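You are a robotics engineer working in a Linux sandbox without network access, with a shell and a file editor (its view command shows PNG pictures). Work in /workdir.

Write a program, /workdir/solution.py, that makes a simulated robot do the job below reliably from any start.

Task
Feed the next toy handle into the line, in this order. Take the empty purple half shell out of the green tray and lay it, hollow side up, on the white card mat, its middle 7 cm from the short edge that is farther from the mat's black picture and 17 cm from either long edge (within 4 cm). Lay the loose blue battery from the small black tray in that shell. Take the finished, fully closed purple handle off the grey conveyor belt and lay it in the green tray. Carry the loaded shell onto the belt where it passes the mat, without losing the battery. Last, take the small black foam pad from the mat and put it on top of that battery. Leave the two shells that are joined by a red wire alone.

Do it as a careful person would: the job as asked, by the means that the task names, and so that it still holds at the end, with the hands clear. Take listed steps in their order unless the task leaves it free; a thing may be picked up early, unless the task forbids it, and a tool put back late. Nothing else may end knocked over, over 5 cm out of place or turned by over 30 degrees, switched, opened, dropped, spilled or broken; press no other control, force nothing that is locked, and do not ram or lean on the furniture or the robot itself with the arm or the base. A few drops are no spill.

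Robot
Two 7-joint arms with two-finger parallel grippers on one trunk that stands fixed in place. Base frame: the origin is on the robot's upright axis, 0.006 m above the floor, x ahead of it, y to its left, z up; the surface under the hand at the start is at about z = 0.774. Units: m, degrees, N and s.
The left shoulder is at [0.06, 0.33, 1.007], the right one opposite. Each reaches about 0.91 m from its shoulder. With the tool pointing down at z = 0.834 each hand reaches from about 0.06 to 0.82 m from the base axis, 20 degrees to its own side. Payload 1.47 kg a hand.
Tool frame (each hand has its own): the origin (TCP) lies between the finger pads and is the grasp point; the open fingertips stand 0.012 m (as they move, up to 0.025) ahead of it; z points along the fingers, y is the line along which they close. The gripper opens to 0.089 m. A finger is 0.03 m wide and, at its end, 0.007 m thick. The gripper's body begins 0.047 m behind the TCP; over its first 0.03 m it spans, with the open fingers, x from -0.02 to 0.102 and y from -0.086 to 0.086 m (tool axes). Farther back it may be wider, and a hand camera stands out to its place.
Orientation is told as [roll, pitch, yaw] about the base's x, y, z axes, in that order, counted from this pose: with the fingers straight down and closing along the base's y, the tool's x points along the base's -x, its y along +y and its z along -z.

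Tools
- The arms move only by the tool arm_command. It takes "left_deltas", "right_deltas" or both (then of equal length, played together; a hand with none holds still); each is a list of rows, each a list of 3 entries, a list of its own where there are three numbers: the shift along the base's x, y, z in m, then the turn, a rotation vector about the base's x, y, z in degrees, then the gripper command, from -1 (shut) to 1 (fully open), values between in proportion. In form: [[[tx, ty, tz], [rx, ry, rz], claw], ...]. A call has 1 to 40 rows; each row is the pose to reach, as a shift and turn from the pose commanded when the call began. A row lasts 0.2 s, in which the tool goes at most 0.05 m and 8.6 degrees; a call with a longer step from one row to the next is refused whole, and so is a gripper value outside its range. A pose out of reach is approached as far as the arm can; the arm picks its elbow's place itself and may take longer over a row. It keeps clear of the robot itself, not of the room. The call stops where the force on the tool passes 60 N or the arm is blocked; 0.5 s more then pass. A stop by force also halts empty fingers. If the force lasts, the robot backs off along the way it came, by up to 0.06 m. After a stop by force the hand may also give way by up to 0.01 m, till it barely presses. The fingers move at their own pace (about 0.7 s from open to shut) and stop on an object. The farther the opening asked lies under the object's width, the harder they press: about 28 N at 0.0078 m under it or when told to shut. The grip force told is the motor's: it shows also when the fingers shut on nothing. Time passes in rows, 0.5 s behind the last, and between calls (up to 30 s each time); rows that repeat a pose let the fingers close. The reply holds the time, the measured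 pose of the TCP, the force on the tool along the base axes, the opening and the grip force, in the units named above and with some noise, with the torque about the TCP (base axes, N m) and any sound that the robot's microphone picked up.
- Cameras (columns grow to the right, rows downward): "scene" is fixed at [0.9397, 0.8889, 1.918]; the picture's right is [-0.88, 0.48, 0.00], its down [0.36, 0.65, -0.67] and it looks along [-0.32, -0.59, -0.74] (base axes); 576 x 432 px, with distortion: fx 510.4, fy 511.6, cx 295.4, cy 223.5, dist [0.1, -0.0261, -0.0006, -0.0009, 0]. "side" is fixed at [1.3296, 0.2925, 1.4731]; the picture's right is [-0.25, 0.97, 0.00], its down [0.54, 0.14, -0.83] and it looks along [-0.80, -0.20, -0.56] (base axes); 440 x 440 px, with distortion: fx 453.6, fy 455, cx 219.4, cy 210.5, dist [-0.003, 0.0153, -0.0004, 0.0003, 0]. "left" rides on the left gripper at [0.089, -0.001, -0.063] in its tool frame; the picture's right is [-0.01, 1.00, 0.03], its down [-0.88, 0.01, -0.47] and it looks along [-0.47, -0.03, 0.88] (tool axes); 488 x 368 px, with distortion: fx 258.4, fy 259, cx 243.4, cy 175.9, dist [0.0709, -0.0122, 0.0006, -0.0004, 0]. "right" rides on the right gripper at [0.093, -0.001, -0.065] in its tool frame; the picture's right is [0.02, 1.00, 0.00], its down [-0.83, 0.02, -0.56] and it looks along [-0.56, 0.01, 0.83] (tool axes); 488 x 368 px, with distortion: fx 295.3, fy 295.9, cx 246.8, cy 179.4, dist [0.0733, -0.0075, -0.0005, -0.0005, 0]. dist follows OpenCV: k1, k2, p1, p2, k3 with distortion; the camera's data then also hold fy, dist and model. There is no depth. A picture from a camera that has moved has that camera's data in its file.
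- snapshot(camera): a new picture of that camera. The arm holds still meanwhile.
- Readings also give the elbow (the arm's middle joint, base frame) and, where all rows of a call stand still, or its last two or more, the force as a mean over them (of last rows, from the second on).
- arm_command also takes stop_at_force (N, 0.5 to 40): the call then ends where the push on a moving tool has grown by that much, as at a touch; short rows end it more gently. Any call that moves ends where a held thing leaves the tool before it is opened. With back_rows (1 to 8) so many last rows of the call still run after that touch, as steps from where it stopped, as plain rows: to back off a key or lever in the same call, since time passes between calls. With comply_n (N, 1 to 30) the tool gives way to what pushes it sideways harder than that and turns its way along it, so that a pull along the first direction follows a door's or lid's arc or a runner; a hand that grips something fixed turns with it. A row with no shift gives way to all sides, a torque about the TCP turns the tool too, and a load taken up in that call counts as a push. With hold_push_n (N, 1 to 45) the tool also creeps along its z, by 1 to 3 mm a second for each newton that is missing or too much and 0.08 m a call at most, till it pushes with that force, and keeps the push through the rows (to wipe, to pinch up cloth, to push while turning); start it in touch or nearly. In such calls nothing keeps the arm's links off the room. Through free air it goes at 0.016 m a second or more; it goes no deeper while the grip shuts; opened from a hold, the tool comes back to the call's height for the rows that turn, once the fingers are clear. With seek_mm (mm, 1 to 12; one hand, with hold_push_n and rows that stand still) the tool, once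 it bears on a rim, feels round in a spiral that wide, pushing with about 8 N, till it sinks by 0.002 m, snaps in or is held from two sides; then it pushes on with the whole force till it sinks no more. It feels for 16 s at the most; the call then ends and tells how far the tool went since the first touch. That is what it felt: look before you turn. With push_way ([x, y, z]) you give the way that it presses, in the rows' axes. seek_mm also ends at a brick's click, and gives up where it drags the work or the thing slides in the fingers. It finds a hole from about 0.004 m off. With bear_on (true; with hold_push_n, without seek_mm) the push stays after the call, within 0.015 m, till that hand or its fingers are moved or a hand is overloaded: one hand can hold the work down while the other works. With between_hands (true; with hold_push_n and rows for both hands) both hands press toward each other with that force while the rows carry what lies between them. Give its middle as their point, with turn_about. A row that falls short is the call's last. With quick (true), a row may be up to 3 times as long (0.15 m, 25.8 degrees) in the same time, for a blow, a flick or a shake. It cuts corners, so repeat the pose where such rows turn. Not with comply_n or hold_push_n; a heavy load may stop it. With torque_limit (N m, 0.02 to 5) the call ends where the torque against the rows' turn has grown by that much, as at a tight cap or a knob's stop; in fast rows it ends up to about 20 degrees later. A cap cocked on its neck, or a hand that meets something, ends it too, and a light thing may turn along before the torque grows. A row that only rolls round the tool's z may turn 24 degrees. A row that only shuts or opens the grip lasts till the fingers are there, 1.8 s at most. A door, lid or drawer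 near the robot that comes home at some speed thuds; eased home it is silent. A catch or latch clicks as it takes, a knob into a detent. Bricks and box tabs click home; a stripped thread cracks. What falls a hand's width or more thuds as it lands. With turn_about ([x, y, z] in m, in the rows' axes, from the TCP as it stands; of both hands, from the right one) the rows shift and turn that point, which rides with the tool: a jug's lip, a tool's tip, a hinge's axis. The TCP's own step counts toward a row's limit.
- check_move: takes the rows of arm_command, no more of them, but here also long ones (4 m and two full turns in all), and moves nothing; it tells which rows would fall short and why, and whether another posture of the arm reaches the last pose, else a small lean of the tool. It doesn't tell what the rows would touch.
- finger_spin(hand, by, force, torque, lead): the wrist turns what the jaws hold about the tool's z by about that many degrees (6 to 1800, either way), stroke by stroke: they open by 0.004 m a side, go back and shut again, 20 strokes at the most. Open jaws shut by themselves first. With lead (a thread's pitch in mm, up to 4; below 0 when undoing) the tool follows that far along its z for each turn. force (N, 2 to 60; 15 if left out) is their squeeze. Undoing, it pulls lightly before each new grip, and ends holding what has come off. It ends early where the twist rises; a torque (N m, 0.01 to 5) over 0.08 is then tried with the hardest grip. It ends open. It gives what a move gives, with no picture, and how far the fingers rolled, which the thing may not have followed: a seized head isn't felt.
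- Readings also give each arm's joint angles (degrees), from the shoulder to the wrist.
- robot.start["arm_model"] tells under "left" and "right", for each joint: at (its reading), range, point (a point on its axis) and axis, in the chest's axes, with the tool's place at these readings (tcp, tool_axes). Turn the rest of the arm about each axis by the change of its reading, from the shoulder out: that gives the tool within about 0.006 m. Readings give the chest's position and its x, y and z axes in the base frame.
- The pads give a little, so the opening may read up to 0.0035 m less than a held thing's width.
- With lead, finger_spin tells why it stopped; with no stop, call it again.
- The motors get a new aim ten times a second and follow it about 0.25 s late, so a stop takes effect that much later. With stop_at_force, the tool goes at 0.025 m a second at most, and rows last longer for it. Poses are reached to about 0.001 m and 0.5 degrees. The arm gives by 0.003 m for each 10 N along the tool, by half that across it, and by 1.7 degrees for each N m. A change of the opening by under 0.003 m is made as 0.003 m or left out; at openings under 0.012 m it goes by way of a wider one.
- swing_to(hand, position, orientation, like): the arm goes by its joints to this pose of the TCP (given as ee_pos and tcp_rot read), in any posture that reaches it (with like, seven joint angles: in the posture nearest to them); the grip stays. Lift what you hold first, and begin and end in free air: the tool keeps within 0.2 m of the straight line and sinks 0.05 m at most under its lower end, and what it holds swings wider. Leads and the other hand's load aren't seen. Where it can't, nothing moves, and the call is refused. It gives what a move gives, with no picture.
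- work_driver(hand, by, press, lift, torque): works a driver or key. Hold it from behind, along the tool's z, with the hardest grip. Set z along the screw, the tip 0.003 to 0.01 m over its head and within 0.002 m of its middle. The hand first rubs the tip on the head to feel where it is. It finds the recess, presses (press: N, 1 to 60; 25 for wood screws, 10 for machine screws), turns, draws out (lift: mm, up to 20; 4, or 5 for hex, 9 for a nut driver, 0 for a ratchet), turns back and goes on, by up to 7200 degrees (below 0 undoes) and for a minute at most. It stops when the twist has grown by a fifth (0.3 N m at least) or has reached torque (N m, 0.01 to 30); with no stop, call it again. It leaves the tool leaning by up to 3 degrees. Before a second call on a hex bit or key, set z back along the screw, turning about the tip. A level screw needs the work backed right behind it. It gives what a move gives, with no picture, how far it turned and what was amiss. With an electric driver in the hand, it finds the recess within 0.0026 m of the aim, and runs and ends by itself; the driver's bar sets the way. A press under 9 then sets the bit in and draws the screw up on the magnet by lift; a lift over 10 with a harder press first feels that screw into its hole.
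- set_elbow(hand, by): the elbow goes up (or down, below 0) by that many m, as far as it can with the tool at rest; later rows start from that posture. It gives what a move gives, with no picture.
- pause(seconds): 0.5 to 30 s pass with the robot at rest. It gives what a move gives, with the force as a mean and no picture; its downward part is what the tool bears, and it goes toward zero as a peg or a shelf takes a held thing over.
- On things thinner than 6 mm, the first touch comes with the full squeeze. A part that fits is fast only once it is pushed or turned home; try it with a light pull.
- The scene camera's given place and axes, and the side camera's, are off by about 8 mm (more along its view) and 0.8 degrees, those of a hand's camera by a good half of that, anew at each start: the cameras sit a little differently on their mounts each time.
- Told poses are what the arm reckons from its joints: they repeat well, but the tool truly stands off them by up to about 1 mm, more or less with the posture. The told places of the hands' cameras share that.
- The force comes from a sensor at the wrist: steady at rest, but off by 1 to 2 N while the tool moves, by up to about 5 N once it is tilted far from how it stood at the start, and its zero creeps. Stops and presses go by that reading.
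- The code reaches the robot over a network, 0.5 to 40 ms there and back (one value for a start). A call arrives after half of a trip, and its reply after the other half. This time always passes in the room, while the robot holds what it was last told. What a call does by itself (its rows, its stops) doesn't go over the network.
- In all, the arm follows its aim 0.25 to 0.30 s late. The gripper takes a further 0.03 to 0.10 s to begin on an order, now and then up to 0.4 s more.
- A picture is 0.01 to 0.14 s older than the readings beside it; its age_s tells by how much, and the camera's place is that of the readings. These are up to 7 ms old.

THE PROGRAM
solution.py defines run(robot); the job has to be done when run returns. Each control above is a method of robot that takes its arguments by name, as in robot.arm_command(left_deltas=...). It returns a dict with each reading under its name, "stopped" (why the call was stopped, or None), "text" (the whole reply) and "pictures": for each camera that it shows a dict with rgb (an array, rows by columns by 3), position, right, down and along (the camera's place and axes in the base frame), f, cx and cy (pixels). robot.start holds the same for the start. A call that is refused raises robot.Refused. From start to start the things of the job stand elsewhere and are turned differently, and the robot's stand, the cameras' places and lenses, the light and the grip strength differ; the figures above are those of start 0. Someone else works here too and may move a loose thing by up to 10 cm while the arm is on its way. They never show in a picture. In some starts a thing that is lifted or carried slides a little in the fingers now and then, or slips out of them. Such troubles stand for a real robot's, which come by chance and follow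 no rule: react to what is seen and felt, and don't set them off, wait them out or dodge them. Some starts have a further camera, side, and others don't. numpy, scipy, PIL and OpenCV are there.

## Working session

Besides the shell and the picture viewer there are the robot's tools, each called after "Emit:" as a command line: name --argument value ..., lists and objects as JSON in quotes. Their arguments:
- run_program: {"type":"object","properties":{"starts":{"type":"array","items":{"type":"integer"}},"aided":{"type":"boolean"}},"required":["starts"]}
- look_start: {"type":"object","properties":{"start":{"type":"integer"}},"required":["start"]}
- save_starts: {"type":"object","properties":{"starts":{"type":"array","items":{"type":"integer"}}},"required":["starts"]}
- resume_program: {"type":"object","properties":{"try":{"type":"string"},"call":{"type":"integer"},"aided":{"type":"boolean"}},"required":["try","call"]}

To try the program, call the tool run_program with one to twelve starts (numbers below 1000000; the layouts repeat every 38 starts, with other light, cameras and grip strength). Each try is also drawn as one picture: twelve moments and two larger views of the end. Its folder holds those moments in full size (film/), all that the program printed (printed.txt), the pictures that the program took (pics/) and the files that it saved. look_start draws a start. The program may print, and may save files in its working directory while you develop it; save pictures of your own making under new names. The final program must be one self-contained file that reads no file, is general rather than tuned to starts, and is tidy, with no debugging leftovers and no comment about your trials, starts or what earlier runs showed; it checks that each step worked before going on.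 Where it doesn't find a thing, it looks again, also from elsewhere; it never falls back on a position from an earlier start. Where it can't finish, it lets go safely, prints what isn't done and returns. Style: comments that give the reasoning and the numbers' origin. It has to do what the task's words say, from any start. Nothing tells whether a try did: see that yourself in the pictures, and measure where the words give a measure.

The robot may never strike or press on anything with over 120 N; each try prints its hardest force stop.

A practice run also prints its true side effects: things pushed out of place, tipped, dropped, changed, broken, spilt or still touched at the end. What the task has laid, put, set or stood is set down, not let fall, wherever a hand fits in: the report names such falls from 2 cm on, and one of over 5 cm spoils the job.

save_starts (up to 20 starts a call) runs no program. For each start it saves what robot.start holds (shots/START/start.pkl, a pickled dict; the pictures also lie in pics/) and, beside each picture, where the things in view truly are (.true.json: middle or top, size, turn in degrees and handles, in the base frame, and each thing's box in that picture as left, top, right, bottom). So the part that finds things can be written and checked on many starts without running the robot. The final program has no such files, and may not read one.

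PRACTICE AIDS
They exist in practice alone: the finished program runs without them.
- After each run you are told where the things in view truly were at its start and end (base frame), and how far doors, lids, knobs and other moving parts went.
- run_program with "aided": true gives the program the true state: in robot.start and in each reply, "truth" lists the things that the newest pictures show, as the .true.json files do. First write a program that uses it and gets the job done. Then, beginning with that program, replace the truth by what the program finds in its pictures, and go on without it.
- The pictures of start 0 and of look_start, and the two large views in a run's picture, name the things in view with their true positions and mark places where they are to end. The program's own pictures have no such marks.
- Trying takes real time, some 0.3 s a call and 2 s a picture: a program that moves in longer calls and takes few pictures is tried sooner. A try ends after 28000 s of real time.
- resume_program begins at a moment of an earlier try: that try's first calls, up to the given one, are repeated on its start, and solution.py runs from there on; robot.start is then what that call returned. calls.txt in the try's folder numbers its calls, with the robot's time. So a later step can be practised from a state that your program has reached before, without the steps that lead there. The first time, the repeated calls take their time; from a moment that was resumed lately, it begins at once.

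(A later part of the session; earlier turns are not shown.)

```bash
cd /workdir && ls dev tmp | head -80 && wc -l dev/p*.py && cat dev/p1.py
```

```text
dev:
ba.py
bak
base0.py
base1.py
ed.py
end.py
jq.py
key
lg
mk
mont.py
mv.py
p1.py
p2.py
p3.py
padaid.py
res.py
resume.py
sh.py
sol.py
sv.py
util.py
vis.py
wrap.py
x1.py
x2.py
x3.py

tmp:
a.png
b.png
ba.pkl
c1.py
c2.py
d1.py
f1.py
f2.py
f3.py
g1.py
h1.py
h2.py
left.png
m0.png
m1.png
pads.py
pd.py
pd2.py
pd3.py
pd4.py
pd5.py
pd6.py
q1.py
right.png
scene.png
side.png
summ.py
t1.py
t2.py
t3.py
t4.py
t5.py
t6.py
t7.py
  424 dev/p1.py
  219 dev/p2.py
  610 dev/p3.py
   23 dev/padaid.py
 1276 total
"""Feed the next toy handle into the line.

Every step is the same loop: see where things are, move one of them, see whether it lies as asked,
and if not go round again. So a thing that was moved or has slipped needs no code of its own.

Things are found by colour and shape: a plan view of a picture is searched for the footprint, then
the outline of a simple solid model is fitted to the picture's edges. The program knows the sizes
of the parts and of the robot; all places and heights come from the cameras and from touch.

Units: m, degrees, N. A pose is a 4 x 4 matrix in the base frame.
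"""
from collections import namedtuple
from itertools import islice, product

import cv2
import numpy as np
from scipy.spatial.transform import Rotation

# --------------------------------------------------------------------------------------- geometry

UP = np.array([0.0, 0.0, 1.0])


def frame(at=(0, 0, 0), yaw=0, pitch=0, roll=0):
    pose = np.eye(4)
    pose[:3, :3] = Rotation.from_euler("ZYX", [yaw, pitch, roll], degrees=True).as_matrix()
    pose[:3, 3] = at
    return pose


def angles(pose):
    """Yaw, pitch and roll, as frame() takes them."""
    return Rotation.from_matrix(pose[:3, :3]).as_euler("ZYX", degrees=True)


def yaw_of(pose):
    return np.degrees(np.arctan2(pose[1, 0], pose[0, 0]))


def origin(pose):
    return pose[:3, 3]


def out_of(pose, points):
    """Points given in the pose's own frame, told in the base frame."""
    return np.asarray(points) @ pose[:3, :3].T + origin(pose)


def into(pose, points):
    """Points given in the base frame, told in the pose's own frame."""
    return (np.asarray(points) - origin(pose)) @ pose[:3, :3]


def shifted(pose, by):
    pose = pose.copy()
    pose[:3, 3] += by
    return pose


def apart(a, b):
    """Level distance between two poses."""
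    return np.linalg.norm((origin(a) - origin(b))[:2])


def wrap(angle, period=360):
    return (angle + period / 2) % period - period / 2


def box(xs, ys, zs):
    return np.array(list(product(xs, ys, zs)), float)


def lathe(profile, first=0, last=360):
    """Points of a body turned about x, from (x, radius) pairs; 180 to 360 is its lower half."""
    turns = np.radians(np.arange(first, last + 1, 15))
    return np.array([(x, r * np.cos(a), r * np.sin(a)) for x, r in profile for a in turns])


# ---------------------------------------------------------------------------------------- colours
# Each gives, for every pixel of a view, a value over 0 where it has that colour; +-1 is sure.
# They use log ratios to the green channel, which the exposure hardly changes. Typical ratios
# (blue, red): purple plastic (0.7, 0), battery sleeve (0.6, -0.7), green tray (-1.2, -0.35), bench
# (-0.15, -0.25), belt (0.05, -0.1), mat (0, 0). Glare can halve them; the borders allow for that.

def purple(view):
    """Includes blue, so that a battery is no hole in the shell that it lies in."""
    return (view.blue - 0.25) / 0.15


def blue(view):
    return np.minimum((view.blue - 0.2) / 0.2, (-0.3 - view.red) / 0.2)


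def green(view):
    return (-0.45 - view.blue) / 0.2


def white(view):
    return (view.light + 0.3) / 0.2


def black(view):
    """Dark and without a hue."""
    return np.minimum((-0.5 - view.light) / 0.3, (0.22 - np.hypot(view.blue, view.red)) / 0.12)


def black_on_bench(view):
    """The bench may be as dark as the black tray and hardly green, so the border is set between
    the two as this view shows them. Includes blue, so that the battery is no hole in its tray."""
    bench, tray = np.percentile(view.red[(view.light < -0.8) & (np.abs(view.blue) < 0.4)], (35, 92))
    less_green = 3 * (view.red - (bench + tray) / 2) / max(tray - bench, 0.1)
    return np.maximum(np.minimum((-0.5 - view.light) / 0.3, less_green), blue(view))


def dark(view):
    return (-0.7 - view.light) / 0.5


# ----------------------------------------------------------------------------------------- things

class Thing:
    """A solid model (convex pieces; x along its length, z up) and where it was last seen."""

    def __init__(self, name, pieces, colour, rest=0.0, period=180, pitch=0.0):
        self.name, self.pieces, self.colour = name, pieces, colour
        self.rest = rest        # height of its origin over what it lies on
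        self.period = period    # turn after which it looks the same
        self.lying = frame(rest * UP, 0, pitch)     # its pose in the level frame under it
        self.length, self.width, self.height = np.ptp(np.vstack(pieces), axis=0)
        self.walls = None       # points that fingers have to stay clear of
        self.pose = None

    def solid(self, pose):
        return [out_of(pose, piece) for piece in self.pieces]

    def covers(self, pose):
        """Whether a pose is within the thing's length and width."""
        if self.pose is None:
            return False
        x, y, _ = np.abs(into(self.pose, origin(pose)))
        return x < self.length / 2 and y < self.width / 2

    def gaps(self, pose, points):
        """Level distances to the nearest of the points, from nine places along the thing."""
        spine = out_of(pose, box(np.linspace(-0.4, 0.4, 9) * self.length, (0,), (0,)))
        return np.linalg.norm((spine[:, None] - points)[..., :2], axis=2).min(axis=1, initial=1)

    def both_ways(self, goals):
        """Each goal either way round, the one that turns the thing less first."""
        return [pose for goal in goals
                for pose in sorted((goal, goal @ frame(yaw=180)),
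                                   key=lambda way: abs(wrap(yaw_of(way) - yaw_of(self.pose))))]


# Shell and handle share one profile, 175 mm long: tapering body, collar and neck (at +x).
BODY = [(-0.0875, 0.010), (-0.082, 0.013), (0.045, 0.0187)]
COLLAR = [(0.045, 0.017), (0.0575, 0.017)]
NECK = [(0.0575, 0.0127), (0.0875, 0.0127)]
TAPER = -2.5    # pitch at which they lie on the tapering body
RIM = 0.0168    # height of their axis then, and so of the shell's rim
BAY = 0.012     # middle of the battery bay along the shell


def skin(first=0):
    """Points all over the profile, a centimetre apart along it."""
    xs = np.linspace(-0.0875, 0.0875, 19)
    return lathe(zip(xs, np.interp(xs, *np.transpose(BODY + COLLAR + NECK))), first)


def shell_model():
    # The neck is made of strips because one looks through its open end.
    neck = [lathe(NECK, first, first + 45) for first in range(180, 360, 45)]
    shell = Thing("shell", [lathe(BODY, 180), lathe(COLLAR, 180)] + neck, purple, RIM, 360, TAPER)
    shell.walls = skin(180) - 0.002 * UP    # fingertips may come down right to the rim
    return shell


def handle_model():
    handle = Thing("handle", [lathe(BODY), lathe(COLLAR), lathe(NECK)], purple, RIM, 360, TAPER)
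    handle.walls = skin()
    return handle


def battery_model():
    # An AA cell, 14 x 50 mm. Only the upper part of the sleeve is modelled, as strips, so that
    # the outline runs where the blue meets the bare end cap.
    end = [(0.0238, 0.007), (0.025, 0.0058), (0.025, 0.0046)]
    sleeve = end + [(-x, r) for x, r in end]
    return Thing("battery", [lathe(sleeve, a, a + 30) for a in range(-30, 210, 30)], blue, 0.007)


def pad_model():
    return Thing("pad", [box((-0.0175, 0.0175), (-0.0072, 0.0072), (-0.005, 0.005))], black, 0.005)


def tray_model(name, floor, rim, height, colour):
    """floor and rim are inner half lengths and half widths; the rim is 3 mm wide."""
    floor, rim = np.r_[floor, -height], np.r_[rim, 0]
    corners = [box((-x, x), (-y, y), (z,)) for x, y, z in (floor, rim + (0.003, 0.003, 0))]
    tray = Thing(name, [np.vstack(corners)], colour, height)
    side = np.linspace(-1, 1, 40)
    ring = np.vstack([box(side, (-1, 1), (1,)), box((-1, 1), side, (1,))])
    tray.walls = np.vstack([ring * corner for corner in np.linspace(floor, rim, 5)])
    return tray


def mat_model():
    """The white part of the 0.52 x 0.34 mat: four strips round the black picture (at +x)."""
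    strips = [((-0.26, 0.031), (-0.17, 0.17)), ((0.237, 0.26), (-0.17, 0.17)),
              ((-0.26, 0.26), (-0.17, -0.068)), ((-0.26, 0.26), (0.068, 0.17))]
    return Thing("mat", [box(xs, ys, (0,)) for xs, ys in strips], white, 0.0, 360)


# ----------------------------------------------------------------------------------------- seeing

FAIR_MATCH = 0.28   # of search(): a thing in plain view has 0.5 to 0.9
FAIR_FIT = 0.52     # of fit(): most of the outline is found, the rest may be hidden or in shadow
GOOD_FIT = 0.73


class View:
    """One picture, freed of lens distortion and colour cast, with its camera's pose. If no cast
    is given, the picture's bright parts are taken to be white."""

    def __init__(self, picture, mount_error=np.eye(4), cast=None):
        rgb = np.asarray(picture["rgb"], np.float32)
        if cast is None:
            cast = np.median(rgb[rgb.mean(2) > 0.85 * np.percentile(rgb.mean(2), 93)], axis=0)
        self.cast = cast / cast.mean()
        self.focal = np.array([picture["f"], picture.get("fy", picture["f"])])
        self.centre = np.array([picture["cx"], picture["cy"]])
        lens = np.vstack([np.c_[np.diag(self.focal), self.centre], UP])
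        source = cv2.initUndistortRectifyMap(lens, np.array(picture.get("dist", np.zeros(5))),
                                             None, lens, rgb.shape[1::-1], cv2.CV_32FC1)
        self.hidden = (cv2.remap(np.ones(rgb.shape[:2]), *source, cv2.INTER_LINEAR) < 0.99)
        rgb = cv2.remap(rgb, *source, cv2.INTER_LINEAR, borderMode=cv2.BORDER_REPLICATE)
        self.rgb = (cv2.GaussianBlur(rgb, (0, 0), 0.6) / self.cast).astype(np.float32)
        logs = np.log(self.rgb + 12)    # the 12 keeps the grain of dark pixels from being a hue
        self.red, self.blue = logs[..., 0] - logs[..., 1], logs[..., 2] - logs[..., 1]
        self.light = logs.mean(axis=2) - np.float32(np.percentile(logs.mean(axis=2), 93))
        axes = np.transpose([picture["right"], picture["down"], picture["along"]])
        told = frame(picture["position"], *Rotation.from_matrix(axes).as_euler("ZYX", degrees=True))
        self.pose = told @ mount_error

    def project(self, points):
        seen = into(self.pose, points)
        return seen[..., :2] / np.maximum(seen[..., 2:], 0.005) * self.focal + self.centre

    def cover(self, solid, grow=0):
        """Mask of the pixels that a solid covers."""
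        mask = np.zeros(self.hidden.shape, np.uint8)
        for piece in solid:
            corners = np.round(self.project(piece) * 16).astype(np.int32)
            cv2.fillConvexPoly(mask, cv2.convexHull(corners), 1, shift=4)
        return cv2.dilate(mask, np.ones((2 * grow + 1, 2 * grow + 1), np.uint8)) > 0

    def plan(self, values, middle, cell, cells):
        """Pixel values laid out on the level plane through middle; 0 where it isn't seen."""
        steps = np.arange(-cells, cells + 1) * cell
        points = middle + np.stack(np.meshgrid(steps, steps, [0.0]), axis=-1)[:, :, 0]
        return sample(values * ~self.hidden, self.project(points))

    def outline(self, solid):
        """Points every 2.5 px along the visible outline of a solid, and its outward normals."""
        points, normals = [], []
        for piece in solid:
            ring = piece[cv2.convexHull(self.project(piece).astype(np.float32),
                                        returnPoints=False)[:, 0]]
            ahead = np.roll(ring, -1, axis=0)
            sides = self.project(ahead) - self.project(ring)
            lengths = np.linalg.norm(sides, axis=1) + 1e-9
            marks = np.r_[0, np.cumsum(np.minimum(lengths, 600))]
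            part, side = np.modf(np.interp(np.arange(0, marks[-1], 2.5), marks, range(len(marks))))
            side = side.astype(int) % len(ring)
            points.append(ring[side] + part[:, None] * (ahead - ring)[side])
            normals.append((sides[:, ::-1] * (1, -1) / lengths[:, None])[side])
        points, normals = np.vstack(points), np.vstack(normals)
        pixels = self.project(points)[None]
        free = sample(~(self.hidden | self.cover(solid)), pixels + 2.5 * normals)[0] > 0.99
        free &= sample(~self.hidden, pixels - 2.5 * normals)[0] > 0.99
        return points[free], normals[free]

    def edges(self, colour, points, normals, span):
        """For each outline point the sharpest edge within span px along its normal at which the
        colour ends, and how sure that is (0 to 1)."""
        steps = np.arange(-span - 3, span + 3.1, 0.5)
        lines = self.project(points)[:, None] + steps[:, None] * normals[:, None]
        rgb, inside = sample(self.rgb, lines), sample(np.clip(colour(self), -1, 1), lines)
        seen = sample(~self.hidden, lines) > 0.99
        sharp = np.linalg.norm(rgb[:, 7:-3] - rgb[:, 3:-7], axis=2)
        sure = np.clip(inside[:, :-10] - inside[:, 10:], 0, 1) * (seen[:, :-10] & seen[:, 10:])
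        rows, best = np.arange(len(points)), np.argmax((sharp * sure)[:, 1:-1], axis=1) + 1
        before, peak, after = (sharp[rows, best + k] for k in (-1, 0, 1))
        bend = np.maximum(2 * peak - before - after, 1e-6)
        vertex = np.clip((after - before) / (2 * bend), -1, 1)  # of a parabola through the three
        return lines[rows, best + 5] + 0.5 * vertex[:, None] * normals, sure[rows, best]


def sample(image, pixels):
    return cv2.remap(image.astype(np.float32), np.clip(pixels, -9, 9999).astype(np.float32), None,
                     cv2.INTER_LINEAR)


def fit(thing, pose, view, leeway, spans=(12, 6, 3, 2)):
    """Fit the thing's outline to the edges in the view, looking for them within ever smaller
    spans (px). leeway tells how far each of x, y, z, yaw, pitch and roll may well be off the given
    pose; a seventh unknown takes up the blur that makes every outline a little wide or narrow.
    Returns the pose and the share of the visible outline that lies on an edge."""
    def posed(step):
        change = step[:6] * leeway
        return pose @ frame(change[:3], *change[3:])

    def misses(step):
        return ((view.project(out_of(posed(step), own)) - edge) * normals).sum(1) + 0.4 * step[6]

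    step = np.zeros(7)
    for span in spans:
        points, normals = view.outline(thing.solid(posed(step)))
        if len(points) < 8:
            return pose, 0.0
        own = into(posed(step), points)
        edge, sure = view.edges(thing.colour, points, normals, span)
        for _ in range(4):
            # Gauss-Newton with Cauchy weights. Neighbouring points err alike, so all of them
            # together count as 40 measurements, each good to a quarter of the span.
            miss = misses(step)
            slopes = np.array([misses(step + 0.01 * unit) - miss for unit in np.eye(7)]) / 0.01
            weights = sure / (1 + (3 * miss / span) ** 2) * 40 / len(miss) / (span / 4) ** 2
            step -= np.linalg.solve(slopes * weights @ slopes.T + np.eye(7),
                                    slopes * weights @ miss + step)
    return posed(step), np.mean((np.abs(misses(step)) < 1.8) & (sure > 0.4))


def ribbed(view, pose):
    """Whether one looks into a shell, rather than on the smooth outside of a shell or handle.
    Along both sides of the inside, ribs make the brightness ripple by 10 % or more; outside it is
    4 % at most. The buttons of a handle lie along one line only."""
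    lines = box(np.arange(-0.07, 0.04, 0.001), (-0.011, -0.009, -0.007, 0.007, 0.009, 0.011), (0,))
    light = sample(view.light, view.project(out_of(pose, lines))[None]).reshape(-1, 2, 3).mean(2)
    return np.abs(2 * light[3:-3] - light[:-6] - light[6:]).mean(axis=0).min() > 0.07


def peaks(values, spacing):
    """The three highest peaks of a square map, each with its place in cells from the middle."""
    values, middle = values.copy(), len(values) // 2
    for _ in range(3):
        _, value, _, (column, row) = cv2.minMaxLoc(values)
        yield value, np.array([column - middle, row - middle, 0])
        cv2.circle(values, (column, row), spacing, 0, -1)


def search(thing, view, middle, radius):
    """Where the thing's footprint best matches its colour on the level plane within radius of
    middle. Returns up to three (match, pose), best first: 1 is a footprint full of that colour
    with none of it around, 0 a plain area."""
    cell = min(thing.width / 10, 0.008)
    border = max(2, round(0.2 * thing.width / cell))
    half = int(np.hypot(thing.length, thing.width) / 2 / cell) + border + 2
    cells = int(radius / cell)
    plan = view.plan(np.clip(thing.colour(view) + 1, 0, 2) / 2, middle, cell, cells + half)
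    best, best_yaw = np.zeros((2, 2 * cells + 1, 2 * cells + 1), np.float32)
    for yaw in range(0, thing.period, 5):
        foot = np.zeros((2 * half + 1, 2 * half + 1), np.uint8)
        for piece in thing.solid(frame(yaw=yaw)):
            corners = np.round((piece[:, :2] / cell + half) * 16).astype(np.int32)
            cv2.fillConvexPoly(foot, cv2.convexHull(corners), 1, shift=4)
        around = (cv2.distanceTransform(1 - foot, cv2.DIST_L2, 3) <= border) & (foot == 0)
        stamp = foot / foot.sum() - around / around.sum()
        match = cv2.matchTemplate(plan, stamp.astype(np.float32), cv2.TM_CCORR)
        best_yaw[match > best] = yaw
        best = np.maximum(best, match)
    return [(match, frame(middle + cell * at, best_yaw[at[1] + cells, at[0] + cells]))
            for match, at in peaks(best, int(thing.length / 2 / cell))]


def faint_edges(view, middle, cell, cells):
    """Plan view with three layers: sharp changes of brightness along y and along x (1 is a clear
    edge), and how plain and dark it is (0 to 1)."""
    light = cv2.GaussianBlur(view.plan(view.light, middle, cell, cells), (0, 0), 0.6)
    grey = view.plan(np.hypot(view.blue, view.red) < 0.3, middle, cell, cells)
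    slope = np.array(np.gradient(light))
    sharp = np.array(np.gradient(light - cv2.GaussianBlur(light, (0, 0), 2)))   # no soft shadows
    # Left out are the picture's coloured lines and the echoes that flank a sharpened edge.
    real = cv2.erode(grey, np.ones((3, 3))) * ((sharp * slope).sum(0) > (slope ** 2).sum(0) / 4)
    sharp *= real * np.minimum(1, np.hypot(*slope) / (np.hypot(*sharp) + 1e-6))
    # From one millimetre to the next, brightness changes by under 1 % within a face and by 3 %
    # or more across an edge.
    plain = np.clip(1.5 - np.hypot(*slope) / 0.02, 0, 1) * (light < -0.6) * grey
    return np.dstack([*sharp / 0.03, plain]).astype(np.float32)


def search_block(thing, views, middle, radius):
    """Like search(), for the pad, whose colour is that of the black picture under it. It is told
    by its top: a plain dark rectangle with a faint but sharp edge on all four sides. Printed
    shapes lie lower, so they don't show at the same place in views from different sides."""
    cell = 0.001
    cells = int((radius + thing.length) / cell)
    found = []
    for roll, width, height in ((0, thing.width, thing.height), (90, thing.height, thing.width)):
        centre = middle + (height / 2 - thing.rest) * UP
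        plans = [faint_edges(view, centre + height / 2 * UP, cell, cells) for view in views]
        long, wide = int(thing.length / 2 / cell), round(width / 2 / cell)
        for yaw in range(0, 180, 5):
            turn = cv2.getRotationMatrix2D((cells, cells), yaw, 1)
            cos, sin = turn[0, :2]
            cues = []
            for plan in plans:
                y, x, plain = cv2.split(cv2.warpAffine(plan, turn, plan.shape[:2]))
                ends = np.abs(cv2.blur(np.clip(cos * x + sin * y, -1, 1), (1, 2 * wide - 1)))
                sides = np.abs(cv2.blur(np.clip(cos * y - sin * x, -1, 1), (2 * long - 1, 1)))
                cues.append([cv2.dilate(ends, np.ones((1, 3))), cv2.dilate(sides, np.ones((3, 1))),
                             cv2.blur(plain, (2 * long - 5, 2 * wide - 5))])
            ends, sides, plain = np.mean(cues, axis=0)
            edges = [np.roll(ends, -long, 1), np.roll(ends, long, 1),
                     np.roll(sides, -wide, 0), np.roll(sides, wide, 0)]
            match = (np.prod(np.add(edges, 0.03), axis=0) ** 0.25 - 0.03) * plain ** 2
            match *= 0.85 if roll else 1    # the narrow face is more often mimicked by print
            found += [(value, frame(centre, yaw) @ frame(cell * at, roll=roll))
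                      for value, at in peaks(match, long)]
    best = []
    for match, pose in sorted(found, key=lambda one: -one[0]):
        if len(best) < 3 and all(apart(pose, other) > thing.width for _, other in best):
            best.append((match, pose))
    return best
```

```bash
cd /workdir && cat dev/p2.py
```

```text
# ------------------------------------------------------------------------------------------ hands
# A hand's pose has its origin at the TCP, x toward the hand camera, y along the closing line and
# z back along the fingers. So frame(at, yaw) is a hand that points straight down.

OPEN = 0.089
TOUCH = 3       # N; over the 1 to 2 N by which the reading is off while the tool moves
HOUSING = [box((-0.020, 0.102), (-0.086, 0.086), (0.047, 0.077)),
           box((-0.045, 0.115), (-0.075, 0.075), (0.077, 0.120)),
           box((-0.055, 0.055), (-0.055, 0.055), (0.120, 0.250))]


class Mishap(Exception):
    """Something went otherwise than planned; the step starts over with a fresh look."""


def fingertip(width):
    """How far the fingertips stand ahead of the TCP. The fingers swing on 55 mm links, which
    gives the stated 0.012 when open and 0.025 when nearly shut."""
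    return np.sqrt(0.055 ** 2 - (width / 2 - 0.009) ** 2) - 0.030


def fingers(width):
    """Both fingers as boxes: pad plates, their backings, the knuckles."""
    tip, face = -fingertip(width), width / 2
    pieces = [box((-0.015, 0.015), (face, face + 0.0073), (tip + 0.001, tip + 0.040)),
              box((-0.0074, 0.0074), (face, face + 0.014), (tip + 0.011, tip + 0.045)),
              box((-0.018, 0.018), (face, face + 0.023), (tip + 0.039, tip + 0.070)),
              box((-0.018, 0.018), (face, face + 0.033), (tip + 0.050, tip + 0.070))]
    return [piece * (1, side, 1) for piece in pieces for side in (-1, 1)]


def tips_at(at, yaw, lean, width):
    """Hand pose with the middle of the pads over at and the fingers' lowest corner at its height.
    A lean raises the camera and draws the wrist back, which lengthens the reach."""
    slant = 0.015 * np.sin(np.radians(lean))    # the pads are 30 mm square
    return frame(at, yaw) @ frame((slant, 0, abs(slant)), 0, -lean) @ frame(fingertip(width) * UP)


def room(pose, width, points):
    """Distance from the gripper, with the space between its jaws, to the nearest of the points."""
    own, parts = into(pose, points), fingers(width)
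    pieces = [np.vstack(pair) for pair in zip(parts[::2], parts[1::2])] + HOUSING
    return min(np.maximum(piece.min(0) - own, own - piece.max(0)).max(axis=1).min()
               for piece in pieces)


class Grip:
    """A way to take a thing that is width across: the openings to come down (wide), hold (holds,
    tried in turn) and let go (loose) with, and the hand poses to choose from, best first, in a
    level frame on the ground under the thing. With turn 90 the jaws close on its ends. By default
    the tips stop 2.7 mm over the ground: clear of it, yet under the battery's widest line."""

    def __init__(self, width, wide, loose, holds=(0,), shifts=(0,), leans=(0,), skews=(0,), turn=0,
                 height=0.0027):
        self.width, self.wide, self.loose, self.holds = width, wide, loose, holds
        choices = sorted(product(shifts, leans, skews, (0, 180)),
                         key=lambda c: 1.2 * shifts.index(c[0]) + leans.index(c[1]) + abs(c[2]) / 5)
        # Skewed jaws swing the thing into line as they close, so it is then held without skew.
        self.poses = [[frame(yaw=turn) @ tips_at((shift, 0, height), flip + yaw, lean, width)
                       for yaw in (skew, 0)] for shift, lean, skew, flip in choices]


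LEANS = (0, 12, -10, 20, 30)
ASIDE = (0, 0.008, -0.008, 0.015, -0.015)   # up to half a finger's width
SHELL_SIDES = Grip(0.036, 0.052, 0.046, shifts=(0.005, -0.015, 0.025), leans=LEANS)
# Leaning, so that only a corner of the finger dips in, 3.5 mm deep, between the bay's two ribs.
SHELL_WALL = Grip(0.002, 0.010, 0.010, leans=(15, -15, 20, 25, 30), height=RIM - 0.0035)
HANDLE_SIDES = Grip(0.035, 0.070, 0.050, shifts=(0, -0.02, -0.04),
                    leans=(0, 15, -10, 25, 35, 43, 50), skews=(0, -15, 15, -30, 30))
# Opened to 21 mm the fingers just fit into the black tray; 17 mm frees the cell over the shell.
BATTERY_UPRIGHT = Grip(0.014, 0.021, 0.017)
BATTERY_SIDES = Grip(0.014, 0.021, 0.017, leans=LEANS)
BATTERY_ENDS = Grip(0.050, 0.060, 0.056, shifts=ASIDE, turn=90)
BATTERY_BACK = Grip(0.007, 0.007, 0.007, height=0.020)
OVER_RIM = Grip(0, 0, 0, height=RIM + 0.004)
# Foam that is squeezed by much more than 3 mm jumps when it is let go. The second opening is for
# a pad that stands on its narrow face.
PAD_SIDES = Grip(0.0144, 0.028, 0.022, holds=(0.0118, 0.0087), leans=LEANS)
PAD_ENDS = Grip(0.035, 0.048, 0.042, holds=(0.031,), shifts=ASIDE, leans=LEANS, turn=90)

# The thing goes from the ground frame start to the ground frame goal; taken and held are the
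# hand's poses in these two frames.
Plan = namedtuple("Plan", "thing grip hand start taken goal held")


class Hand:
    def __init__(self, robot, name):
        side = 1 if name == "left" else -1
        self.robot, self.name = robot, name
        self.shoulder = np.array([0.06, 0.33 * side, 1.007])
        self.home = frame(self.shoulder + (0.22, 0.32 * side, 0.04))    # out of the other's way
        self.ready = frame(self.shoulder + (0.44, 0, 0.04))             # the upper arm is upright
        self.note(robot.start)
        self.aim, self.opening = self.pose, self.width
        # The last joint tells which way round the wrist is wound; the arms are mirror images.
        self.heading = self.unwound(self.pose, side * self.joints[6])
        self.mount_error, self.cast = np.eye(4), None
        self.load = None    # the thing held
        self.sits = None    # its pose in the hand's frame
        self.shunned = []   # poses that the arm turned out not to get to
        self.mount = np.linalg.inv(self.pose) @ self.see().pose

    def note(self, reply):
        roll, pitch, yaw = reply[self.name + "_tcp_rot"]
        self.pose = frame(reply[self.name + "_ee_pos"], yaw, pitch, roll) @ frame(yaw=180)
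        self.width = reply[self.name + "_width"]
        self.squeeze = reply[self.name + "_finger_force"]
        self.joints = reply[self.name + "_joint angles"]

    def holds(self):
        """Empty fingers either meet, or rest at the opening asked with 0.3 N at most. Foam may push
        back with little more, which noise can hide, so a low reading is taken again."""
        for _ in range(12):
            if self.squeeze > 0.35:
                return self.width > 0.002
            self.note(self.robot.pause(seconds=0.5))
        return False

    def wound(self):
        """Where the upper arm passes the upright, the first and third joints may wind against each
        other by half a turn, which leaves the first one near its end at 175 degrees."""
        return abs(self.joints[0]) > 120 or abs(self.joints[2]) > 90

    def wrist(self, pose):
        return out_of(pose, 0.247 * UP) - self.shoulder

    def unwound(self, pose, twist=0):
        """The pose's yaw, give or take full turns, nearest to that twist against the arm."""
        x, y, _ = self.wrist(pose)
        straight = np.degrees(np.arctan2(y, x)) + twist
        return straight + wrap(yaw_of(pose) - straight)

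    def reaches(self, pose):
        """From the arm's link lengths: the wrist's pivot is 0.247 behind the TCP and 0.076 beside
        the tool's axis, and can be 0.16 to 0.64 from the shoulder. Margins are kept to that, to
        the first joint's axis, and to the end of the last joint, where the elbow would swing."""
        wrist = self.wrist(pose)
        x, y, z = wrist @ pose[:3, :3]
        stretch = np.hypot(np.hypot(x, y) - 0.076, z)
        return (0.19 < stretch < 0.627 and np.hypot(*wrist[:2]) > 0.19 and wrist[0] > 0.12
                and origin(pose)[0] > 0.2 and abs(np.degrees(np.arctan2(y, x))) < 130
                and all(np.linalg.norm(wrist - self.wrist(bad)) > 0.02 for bad in self.shunned))

    def send(self, poses, **options):
        claw = min(2 * self.opening / OPEN - 1, 1.0)
        rows = [[(origin(pose) - origin(self.aim)).tolist(),
                 Rotation.from_matrix(pose[:3, :3] @ self.aim[:3, :3].T)
                 .as_rotvec(degrees=True).tolist(), claw] for pose in poses]
        # The last row is repeated because the arm follows its aim late.
        reply = self.robot.arm_command(**{self.name + "_deltas": rows + rows[-1:]}, **options)
        self.note(reply)
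        arrived = (not reply["stopped"]
                   and np.linalg.norm(origin(self.pose) - origin(poses[-1])) < 0.005)
        self.aim = poses[-1] if arrived else self.pose
        self.heading += wrap(yaw_of(self.aim) - self.heading)
        if self.load and not self.holds():
            lost, self.load = self.load, None
            lost.pose = self.pose @ self.sits
            raise Mishap(f"the {lost.name} slipped out of the fingers")
        return arrived

    def move(self, goal, speed=0.2, touch=None):
        """Go straight to the goal. With touch, stop at that force; tells whether it got there."""
        options = {"stop_at_force": touch} if touch else {}
        first = np.r_[origin(self.aim), self.heading, angles(self.aim)[1:]]
        way = np.r_[origin(goal), self.unwound(goal), angles(goal)[1:]] - first
        # A row lasts 0.2 s and may turn 8.6 degrees; 20 rows keep a call under half a turn.
        count = int(max(np.linalg.norm(way[:3]) / (0.2 * speed), np.abs(way[3:]).sum() / 8)) + 1
        rows = [frame(row[:3], *row[3:]) for row in np.linspace(first, first + way, count + 1)[1:]]
        arrived = all(self.send(rows[k:k + 20], **options) for k in range(0, count, 20))
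        if not arrived and not touch:
            if not self.wound():
                self.shunned.append(goal)
            raise Mishap(f"the {self.name} arm was held up")
        return arrived

    def unwind(self):
        """Swing to the ready pose in the plain posture, with the whole arm in one upright plane."""
        self.note(self.robot.swing_to(hand=self.name, position=origin(self.ready).tolist(),
                                      orientation=[0, 0, 180], like=[0, 0, 0, 100, 0, 80, 0]))
        arrived = np.abs(self.pose - self.ready).max() < 0.015
        self.aim = self.ready if arrived else self.pose
        self.heading = yaw_of(self.aim)

    def rise(self, by, speed=0.1):
        self.move(shifted(self.aim, by * UP), speed)

    def grip(self, opening):
        if abs(opening - self.opening) > 0.001:
            self.opening = opening
            self.send([self.aim])

    def see(self):
        picture = self.robot.snapshot(camera=self.name)["pictures"][self.name]
        view = View(picture, self.mount_error, self.cast)
        view.hidden |= view.cover([out_of(self.pose, piece) for piece in fingers(self.width)], 3)
        if self.load and self.load.colour is blue:
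            # The battery may slide along the pads, and its bay leaves only 2.5 mm to either side.
            pose, share = fit(self.load, self.pose @ self.sits, view,
                              (0.004, 0.0003, 0.0003, 0.3, 1, 0.1), (24, 12, 6, 3, 2))
            if share > 0.6:
                self.sits = np.linalg.inv(self.pose) @ pose
        if self.load:
            view.hidden |= view.cover([np.vstack(self.load.solid(self.pose @ self.sits))], 8)
        return view

    def calibrate(self):
        """The camera's told place is some 4 mm and 0.5 degrees off, too much for the battery bay.
        Over the white mat, the outline of the hand's own fingertips shows by how much, and the
        mat itself shows the colour cast. Tells whether the outline was found."""
        view = View(self.robot.snapshot(camera=self.name)["pictures"][self.name])
        ends = [np.minimum(piece, (1, 1, 0.025 - fingertip(self.width)))
                for piece in fingers(self.width)[:4]]
        tips = Thing("fingertips", [into(view.pose, out_of(self.pose, end)) for end in ends], dark)
        seen, share = fit(tips, view.pose, view, np.repeat([0.004, 0.45], 3), (28, 16, 8, 4, 2, 2))
        self.mount_error, self.cast = np.linalg.inv(seen) @ view.pose, view.cast
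        return share > 0.55
```

```bash
cd /workdir && sed -n 1,330p dev/p3.py
```

```text
# -------------------------------------------------------------------------------------------- job

SHELL_SPOT = (-0.26 + 0.07, 0, 0)   # in the mat's frame: 7 cm from the edge away from the picture
PICTURE = (0.1, 0, 0)               # about the middle of the mat's black picture
MAT_EDGE = 0.17                     # from the mat's middle line to a long edge
TRAVEL = 0.11   # TCP over the bench: tips and load then clear the tray wall and the wire rest
CARRY = 0.07    # the same over mat and belt, where nothing stands higher than the hammer (0.034)
HOVER = 0.045   # over a grasp, where the camera sees all of the thing between the fingers
ROUNDS = 9      # of looking and doing that a step gets; it needs up to four without a mishap


class Job:
    def __init__(self, robot):
        self.robot = robot
        self.troubles = (Mishap, robot.Refused, ValueError, cv2.error)
        self.hands = [Hand(robot, "left"), Hand(robot, "right")]     # the one at work comes first
        self.level = self.belt_level = 0.774    # as told, until they are measured
        self.mat, self.pad = mat_model(), pad_model()
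        self.shell, self.handle, self.battery = shell_model(), handle_model(), battery_model()
        self.tray = tray_model("green tray", (0.117, 0.077), (0.123, 0.083), 0.043, green)
        self.dish = tray_model("black tray", (0.055, 0.0235), (0.0605, 0.029), 0.016,
                               black_on_bench)
        self.wired = np.zeros((0, 3))   # points of the two shells that are to be left alone
        self.belt_spot = None
        self.last_taken = None          # the plan by which a thing was last picked up

    # ---- where things are

    def belt_frame(self):
        """At the middle of the mat's far long edge, with x out onto the belt that passes there."""
        side = -np.sign(into(self.mat.pose, (0, 0, self.level))[1])
        return self.mat.pose @ frame((0, side * MAT_EDGE, 0), side * 90)

    def on_belt(self, pose):
        return self.mat.pose is not None and into(self.belt_frame(), origin(pose))[0] > 0

    def ground(self, pose):
        """The level frame on the ground under a pose."""
        height = self.belt_level if self.on_belt(pose) else self.level
        return frame((*origin(pose)[:2], height), yaw_of(pose))

    def under(self, thing):
        """The level frame that the thing lies on: the ground, or the shell's rim."""
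        on_rim = thing is not self.shell and self.shell.covers(thing.pose)
        return shifted(self.ground(thing.pose), on_rim * RIM * UP)

    def walls(self, things, but):
        """Points of the wired pair and of these things, as far as they have been seen."""
        seen = [thing for thing in things if thing is not but and thing.pose is not None]
        return np.vstack([self.wired] + [out_of(self.ground(thing.pose) @ thing.lying, thing.walls)
                                         for thing in seen])

    def may_be(self, thing, pose):
        """Whether something that looks like the thing can be it, going by where it is. The wired
        pair has shells and a battery, too, and shell and handle have one footprint."""
        others = self.walls((self.shell, self.handle) if thing.colour is purple else (), thing)
        if thing.colour in (purple, blue) and np.mean(thing.gaps(pose, others) < 0.007) > 0.4:
            return False
        return thing is not self.handle or thing.pose is not None or self.on_belt(pose)

    def obstacles(self, thing):
        """Points that the gripper must stay clear of while it handles the thing."""
        # Each arm's foot is a column 0.14 thick; its shoulder stands out farther.
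        column = lathe([(z, 0.07 if z < 0.19 else 0.11) for z in np.arange(0, 0.3, 0.03)])[:, ::-1]
        return np.vstack([self.walls((self.tray, self.dish, self.shell, self.handle), thing)]
                         + [column + (*hand.shoulder[:2], self.level) for hand in self.hands])

    def free_places(self, thing):
        """Ground frames on the mat or the belt where the thing would have room for a finger on
        either side, the nearest first."""
        start, obstacles = self.ground(thing.pose), self.obstacles(thing)
        for shift in sorted(box((0, -0.06, 0.06, -0.12, 0.12), np.arange(-0.12, 0.13, 0.01), (0,)),
                            key=np.linalg.norm):
            place = self.ground(start @ frame(shift))
            corners = [place @ frame(corner) for corner in box((-0.03, 0.03), (-0.02, 0.02), (0,))]
            if ((all(map(self.mat.covers, corners)) or all(map(self.on_belt, corners)))
                    and thing.gaps(place, obstacles).min() > thing.width / 2 + 0.028):
                yield place

    # ---- getting about

    def clear(self, hand, height=TRAVEL):
        """Straight up to the height at which the hand can travel."""
        missing = self.level + height - origin(hand.aim)[2]
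        if missing > 0.005:
            hand.rise(missing)

    def park(self, hand):
        if apart(hand.aim, hand.home) > 0.01:
            self.clear(hand)
            # Up and in first, so that the way out passes well over the control box.
            hand.move(frame((hand.shoulder[0] + 0.36, (origin(hand.aim)[1] + hand.shoulder[1]) / 2,
                             origin(hand.home)[2])))
            hand.move(hand.home)

    def travel(self, hand, goal, speed):
        """Up, across and down to a pose in free air; a short way is gone straight. A load is
        kept low where it can be, so that it doesn't fall far if it slips."""
        if apart(hand.aim, goal) > 0.02 or abs(hand.unwound(goal) - hand.heading) > 15:
            low = hand.load and all(self.on_belt(end) or self.mat.covers(end)
                                    or self.dish.covers(end) for end in (hand.aim, goal))
            height = CARRY if low else TRAVEL
            self.clear(hand, height)
            over = self.level + height - origin(goal)[2]
            if over > 0.005:
                hand.move(shifted(goal, over * UP), speed)
        hand.move(goal, speed)

    def straighten(self, hand):
        self.travel(hand, hand.ready, 0.2)
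        hand.unwind()

    def go(self, hand, goal):
        """Travel, with the other arm out of the way, and so that an empty hand gets there in a
        posture from which it can go on."""
        speed = 0.15 if hand.load else 0.2
        if hand is not self.hands[0]:
            self.park(self.hands[0])
            self.hands.reverse()
        if apart(hand.aim, hand.home) < 0.01:
            hand.unwind()
        self.travel(hand, goal, speed)
        if hand.wound() and not hand.load:
            self.straighten(hand)
            self.travel(hand, goal, speed)

    # ---- looking and feeling

    def look(self, at, distance, turn=0):
        """A hand camera's view of the ground at a pose, if it can be along the pose's x (plus
        turn). None if no hand gets there."""
        spot = origin(self.ground(at))
        ahead = (0, -0.1 * distance, distance)  # a little over the middle, away from the fingers
        choices = []
        for rank, hand in enumerate(self.hands[:1] if self.hands[0].load else self.hands):
            for yaw, lean in product(range(0, 360, 15), (0, 15, 30, 45)):
                pose = frame((0, 0, 0), yaw_of(at) + turn + yaw, -lean)
                pose = shifted(pose, spot - out_of(pose @ hand.mount, ahead))
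                if hand.reaches(pose):
                    # In degrees off the view that is wanted; a change of hands counts as 40.
                    effort = (40 * rank + abs(wrap(yaw, 180)) + lean / 2
                              + abs(hand.unwound(pose) - hand.heading) / 20)
                    choices.append((effort, hand, pose))
        if not choices:
            return None
        _, hand, pose = min(choices, key=lambda choice: choice[0])
        self.go(hand, pose)
        if not hand.load:
            hand.grip(OPEN)
        return hand.see()

    def fixed_views(self):
        for name in ("scene", "side"):
            if name in self.robot.start["pictures"]:
                yield View(self.robot.snapshot(camera=name)["pictures"][name])

    def wide_views(self, near, radius, distance):
        """Ever more views of an area."""
        if radius > 0.45:   # more than a hand camera takes in
            yield from self.fixed_views()
        for x, y in ((0, 0), (0, -0.2), (0, 0.2), (0.2, 0), (-0.15, 0)):
            view = self.look(frame(origin(near) + (x, y, 0)), distance)
            if view:
                yield view
        if not self.hands[0].load:
            self.park(self.hands[0])
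        yield from self.fixed_views()

    def guesses(self, thing, view, near, radius):
        """Poses within the radius at which the thing may lie, best first."""
        middle = out_of(self.ground(near), thing.rest * UP)
        found = (search_block(thing, [view], middle, radius) if thing is self.pad
                 else search(thing, view, middle, radius))
        if thing.pose is not None:  # of two alike, the one nearer to where it was
            found.sort(key=lambda one: 3 * apart(one[1], near) - one[0])
        poses = [self.ground(pose) @ thing.lying for match, pose in found if match > FAIR_MATCH]
        return [pose for pose in poses if self.may_be(thing, pose)]

    def spot(self, thing, view, near, radius):
        """Look for the thing in one close view and note its pose. Tells whether it is there."""
        flat = (0.01, 0.01, 0.0003, 10, 0.2, 0.5)
        askew = (0.01, 0.01, 0.006, 10, 4, 4)   # propped on something, or the level is unknown
        for guess in self.guesses(thing, view, near, radius):
            # The footprint may not tell the ends apart; the outline does.
            ways = [guess, frame(origin(guess), yaw_of(guess) + 180, angles(guess)[1])]
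            pose, share = guess, 0
            for leeway, way in product((flat, askew), ways[:thing.period // 180]):
                if share < GOOD_FIT:
                    pose, share = max((pose, share), fit(thing, way, view, leeway),
                                      key=lambda one: one[1])
            if share > FAIR_FIT and not (thing is self.handle and ribbed(view, pose)):
                thing.pose = pose
                return True
        return False

    def spot_pad(self, view, near, radius):
        """Like spot(). With a second view, from the side, the pad matches by over 0.45 and printed
        look-alikes by under 0.3."""
        views = [view, self.look(near, 0.2, 90) or view]
        middle = out_of(self.ground(near), self.pad.rest * UP)
        match, pose = search_block(self.pad, views, middle, radius)[0]
        if match > 0.35:
            self.pad.pose = pose
        return match > 0.35

    def still_there(self, thing, view):
        """Whether a closer view shows the thing where it was; if so, its pose is refined. From so
        near, the camera sees well across the thing but not along it."""
        if thing is self.pad:
            return any(match > 0.2 and apart(pose, thing.pose) < 0.008
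                       for match, pose in search_block(thing, [view], origin(thing.pose), 0.005))
        pose, share = fit(thing, thing.pose, view, (0.0004, 0.002, 0.0003, 2, 0.2, 0.5), (8, 4, 3))
        if share > FAIR_FIT:
            thing.pose = pose
        return share > FAIR_FIT

    def find(self, thing, near=None, radius=0.35, turn=0):
        """Look for the thing where it was, then ever more widely round there (or round near, the
        first time). Returns a close view of it."""
        def places():
            if thing.pose is not None:
                yield middle
            for wide in self.wide_views(middle, radius, min(0.25 + thing.length, 0.4)):
                yield from self.guesses(thing, wide, middle, radius)

        middle = near if thing.pose is None else thing.pose
        for place in places():
            for _ in range(3):
                # A close view is searched as far as someone may have moved the thing, and a bit.
                view = self.look(place, 0.19 + thing.length / 2, turn)
                if not view or not (self.spot_pad(view, place, 0.13) if thing is self.pad
                                    else self.spot(thing, view, place, 0.13)):
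                    break
                if apart(thing.pose, place) < 0.06:
                    return view
                place = thing.pose      # too far off the picture's middle to be measured well
        raise Mishap(f"the {thing.name} is nowhere to be seen")

    def feel_level(self, hand, spot, lean=0):
        """Height of the ground at a free spot, by touching it with shut fingers."""
        tips = spot @ tips_at((0, 0, 0), 0, lean, 0)
        self.go(hand, shifted(tips, 0.025 * UP))
        hand.grip(0)
        if hand.move(shifted(tips, -0.02 * UP), 0.012, TOUCH):
            raise Mishap("no ground was felt where it was seen")
        level = (origin(spot) + origin(hand.pose) - origin(tips))[2]
        hand.rise(0.02)
        return level

    # ---- taking and laying down

    def possible(self, thing, hand, pose, opening):
        """Whether the hand reaches the pose, can lift from there and has 1.5 mm of room."""
        return (hand.reaches(pose) and hand.reaches(shifted(pose, (TRAVEL - 0.025) * UP))
                and room(pose, opening, self.obstacles(thing)) > 0.0015)

    def plan(self, thing, grip, start, goals):
        """The best plan for bringing the thing to one of the goals; None if there is none."""
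        for (taken, held), hand in product(grip.poses, self.hands):
            if self.possible(thing, hand, start @ taken, grip.wide):
                for goal in goals:
                    if self.possible(thing, hand, goal @ held, grip.loose):
                        return Plan(thing, grip, hand, start, taken, goal, held)
        return None

    def hover(self, plan):
        """Go just over the grasp and see that the thing is still there. Returns the grasp, brought
        up to date."""
        thing, hand, grasp = plan.thing, plan.hand, plan.start @ plan.taken
        on_thing = np.linalg.inv(self.ground(thing.pose)) @ grasp
        self.go(hand, shifted(grasp, HOVER * UP))
        hand.grip(OPEN)
        if not self.still_there(thing, hand.see()):
            raise Mishap(f"the {thing.name} isn't where it was seen")
        hand.grip(plan.grip.wide)
        return self.ground(thing.pose) @ on_thing

    def take(self, plan):
        thing, grip, hand = plan[:3]
        grasp = self.hover(plan)
        hand.move(shifted(grasp, 0.9 * HOVER * UP))
        if not hand.move(grasp, 0.025, TOUCH):
            hand.rise(0.002)    # it may lie on something; the opening will tell
        for opening in grip.holds:
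            hand.grip(opening)
            if hand.holds() and (opening > 0 or abs(hand.width / grip.width - 1) < 0.16):
                hand.load, hand.sits = thing, np.linalg.inv(plan.held) @ thing.lying
                self.last_taken = plan
                return
        hand.grip(grip.wide)
        raise Mishap(f"the fingers didn't close on the {thing.name}")

    def let_go(self, plan):
        plan.thing.pose, plan.hand.load = plan.goal @ plan.thing.lying, None
        plan.hand.grip(plan.grip.loose)
        plan.hand.rise(0.03, 0.04)

    def lay(self, plan):
        """Lower the load at its goal until it is felt to bear, and let go."""
        pose = plan.goal @ plan.held
        self.go(plan.hand, shifted(pose, 0.02 * UP))
        plan.hand.move(shifted(pose, -0.007 * UP), 0.012, TOUCH)
        if plan.thing is self.pad:
            plan.hand.rise(0.002)   # pressed foam would jump
        self.let_go(plan)

    def home_in(self, plan, base, over):
        """Carry the load to that far over its goal in base and see that base is still there; if
        not, follow it. Returns the plan, brought up to date."""
        thing, grip, hand = plan[:3]
        seat = np.linalg.inv(self.ground(base.pose)) @ plan.goal
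        for _ in range(3):
            self.go(hand, shifted(self.ground(base.pose) @ seat @ plan.held, over * UP))
            if self.still_there(base, hand.see()):
                return plan._replace(goal=self.ground(base.pose) @ seat)
            self.find(base)
            seat = next((way for way in (seat, seat @ frame(yaw=180)) if self.possible(
                thing, hand, self.ground(base.pose) @ way @ plan.held, grip.loose)), None)
            if seat is None:
                break
        raise Mishap(f"the {base.name} isn't where it was seen")

    def lay_in_tray(self, plan):
        self.lay(self.home_in(plan, self.tray, TRAVEL - 0.025))

    def lay_in_shell(self, plan):
        """Put the load at its goal in the shell, to within a millimetre: from just over it, one
        picture shows both the shell and how the load sits in the fingers."""
```

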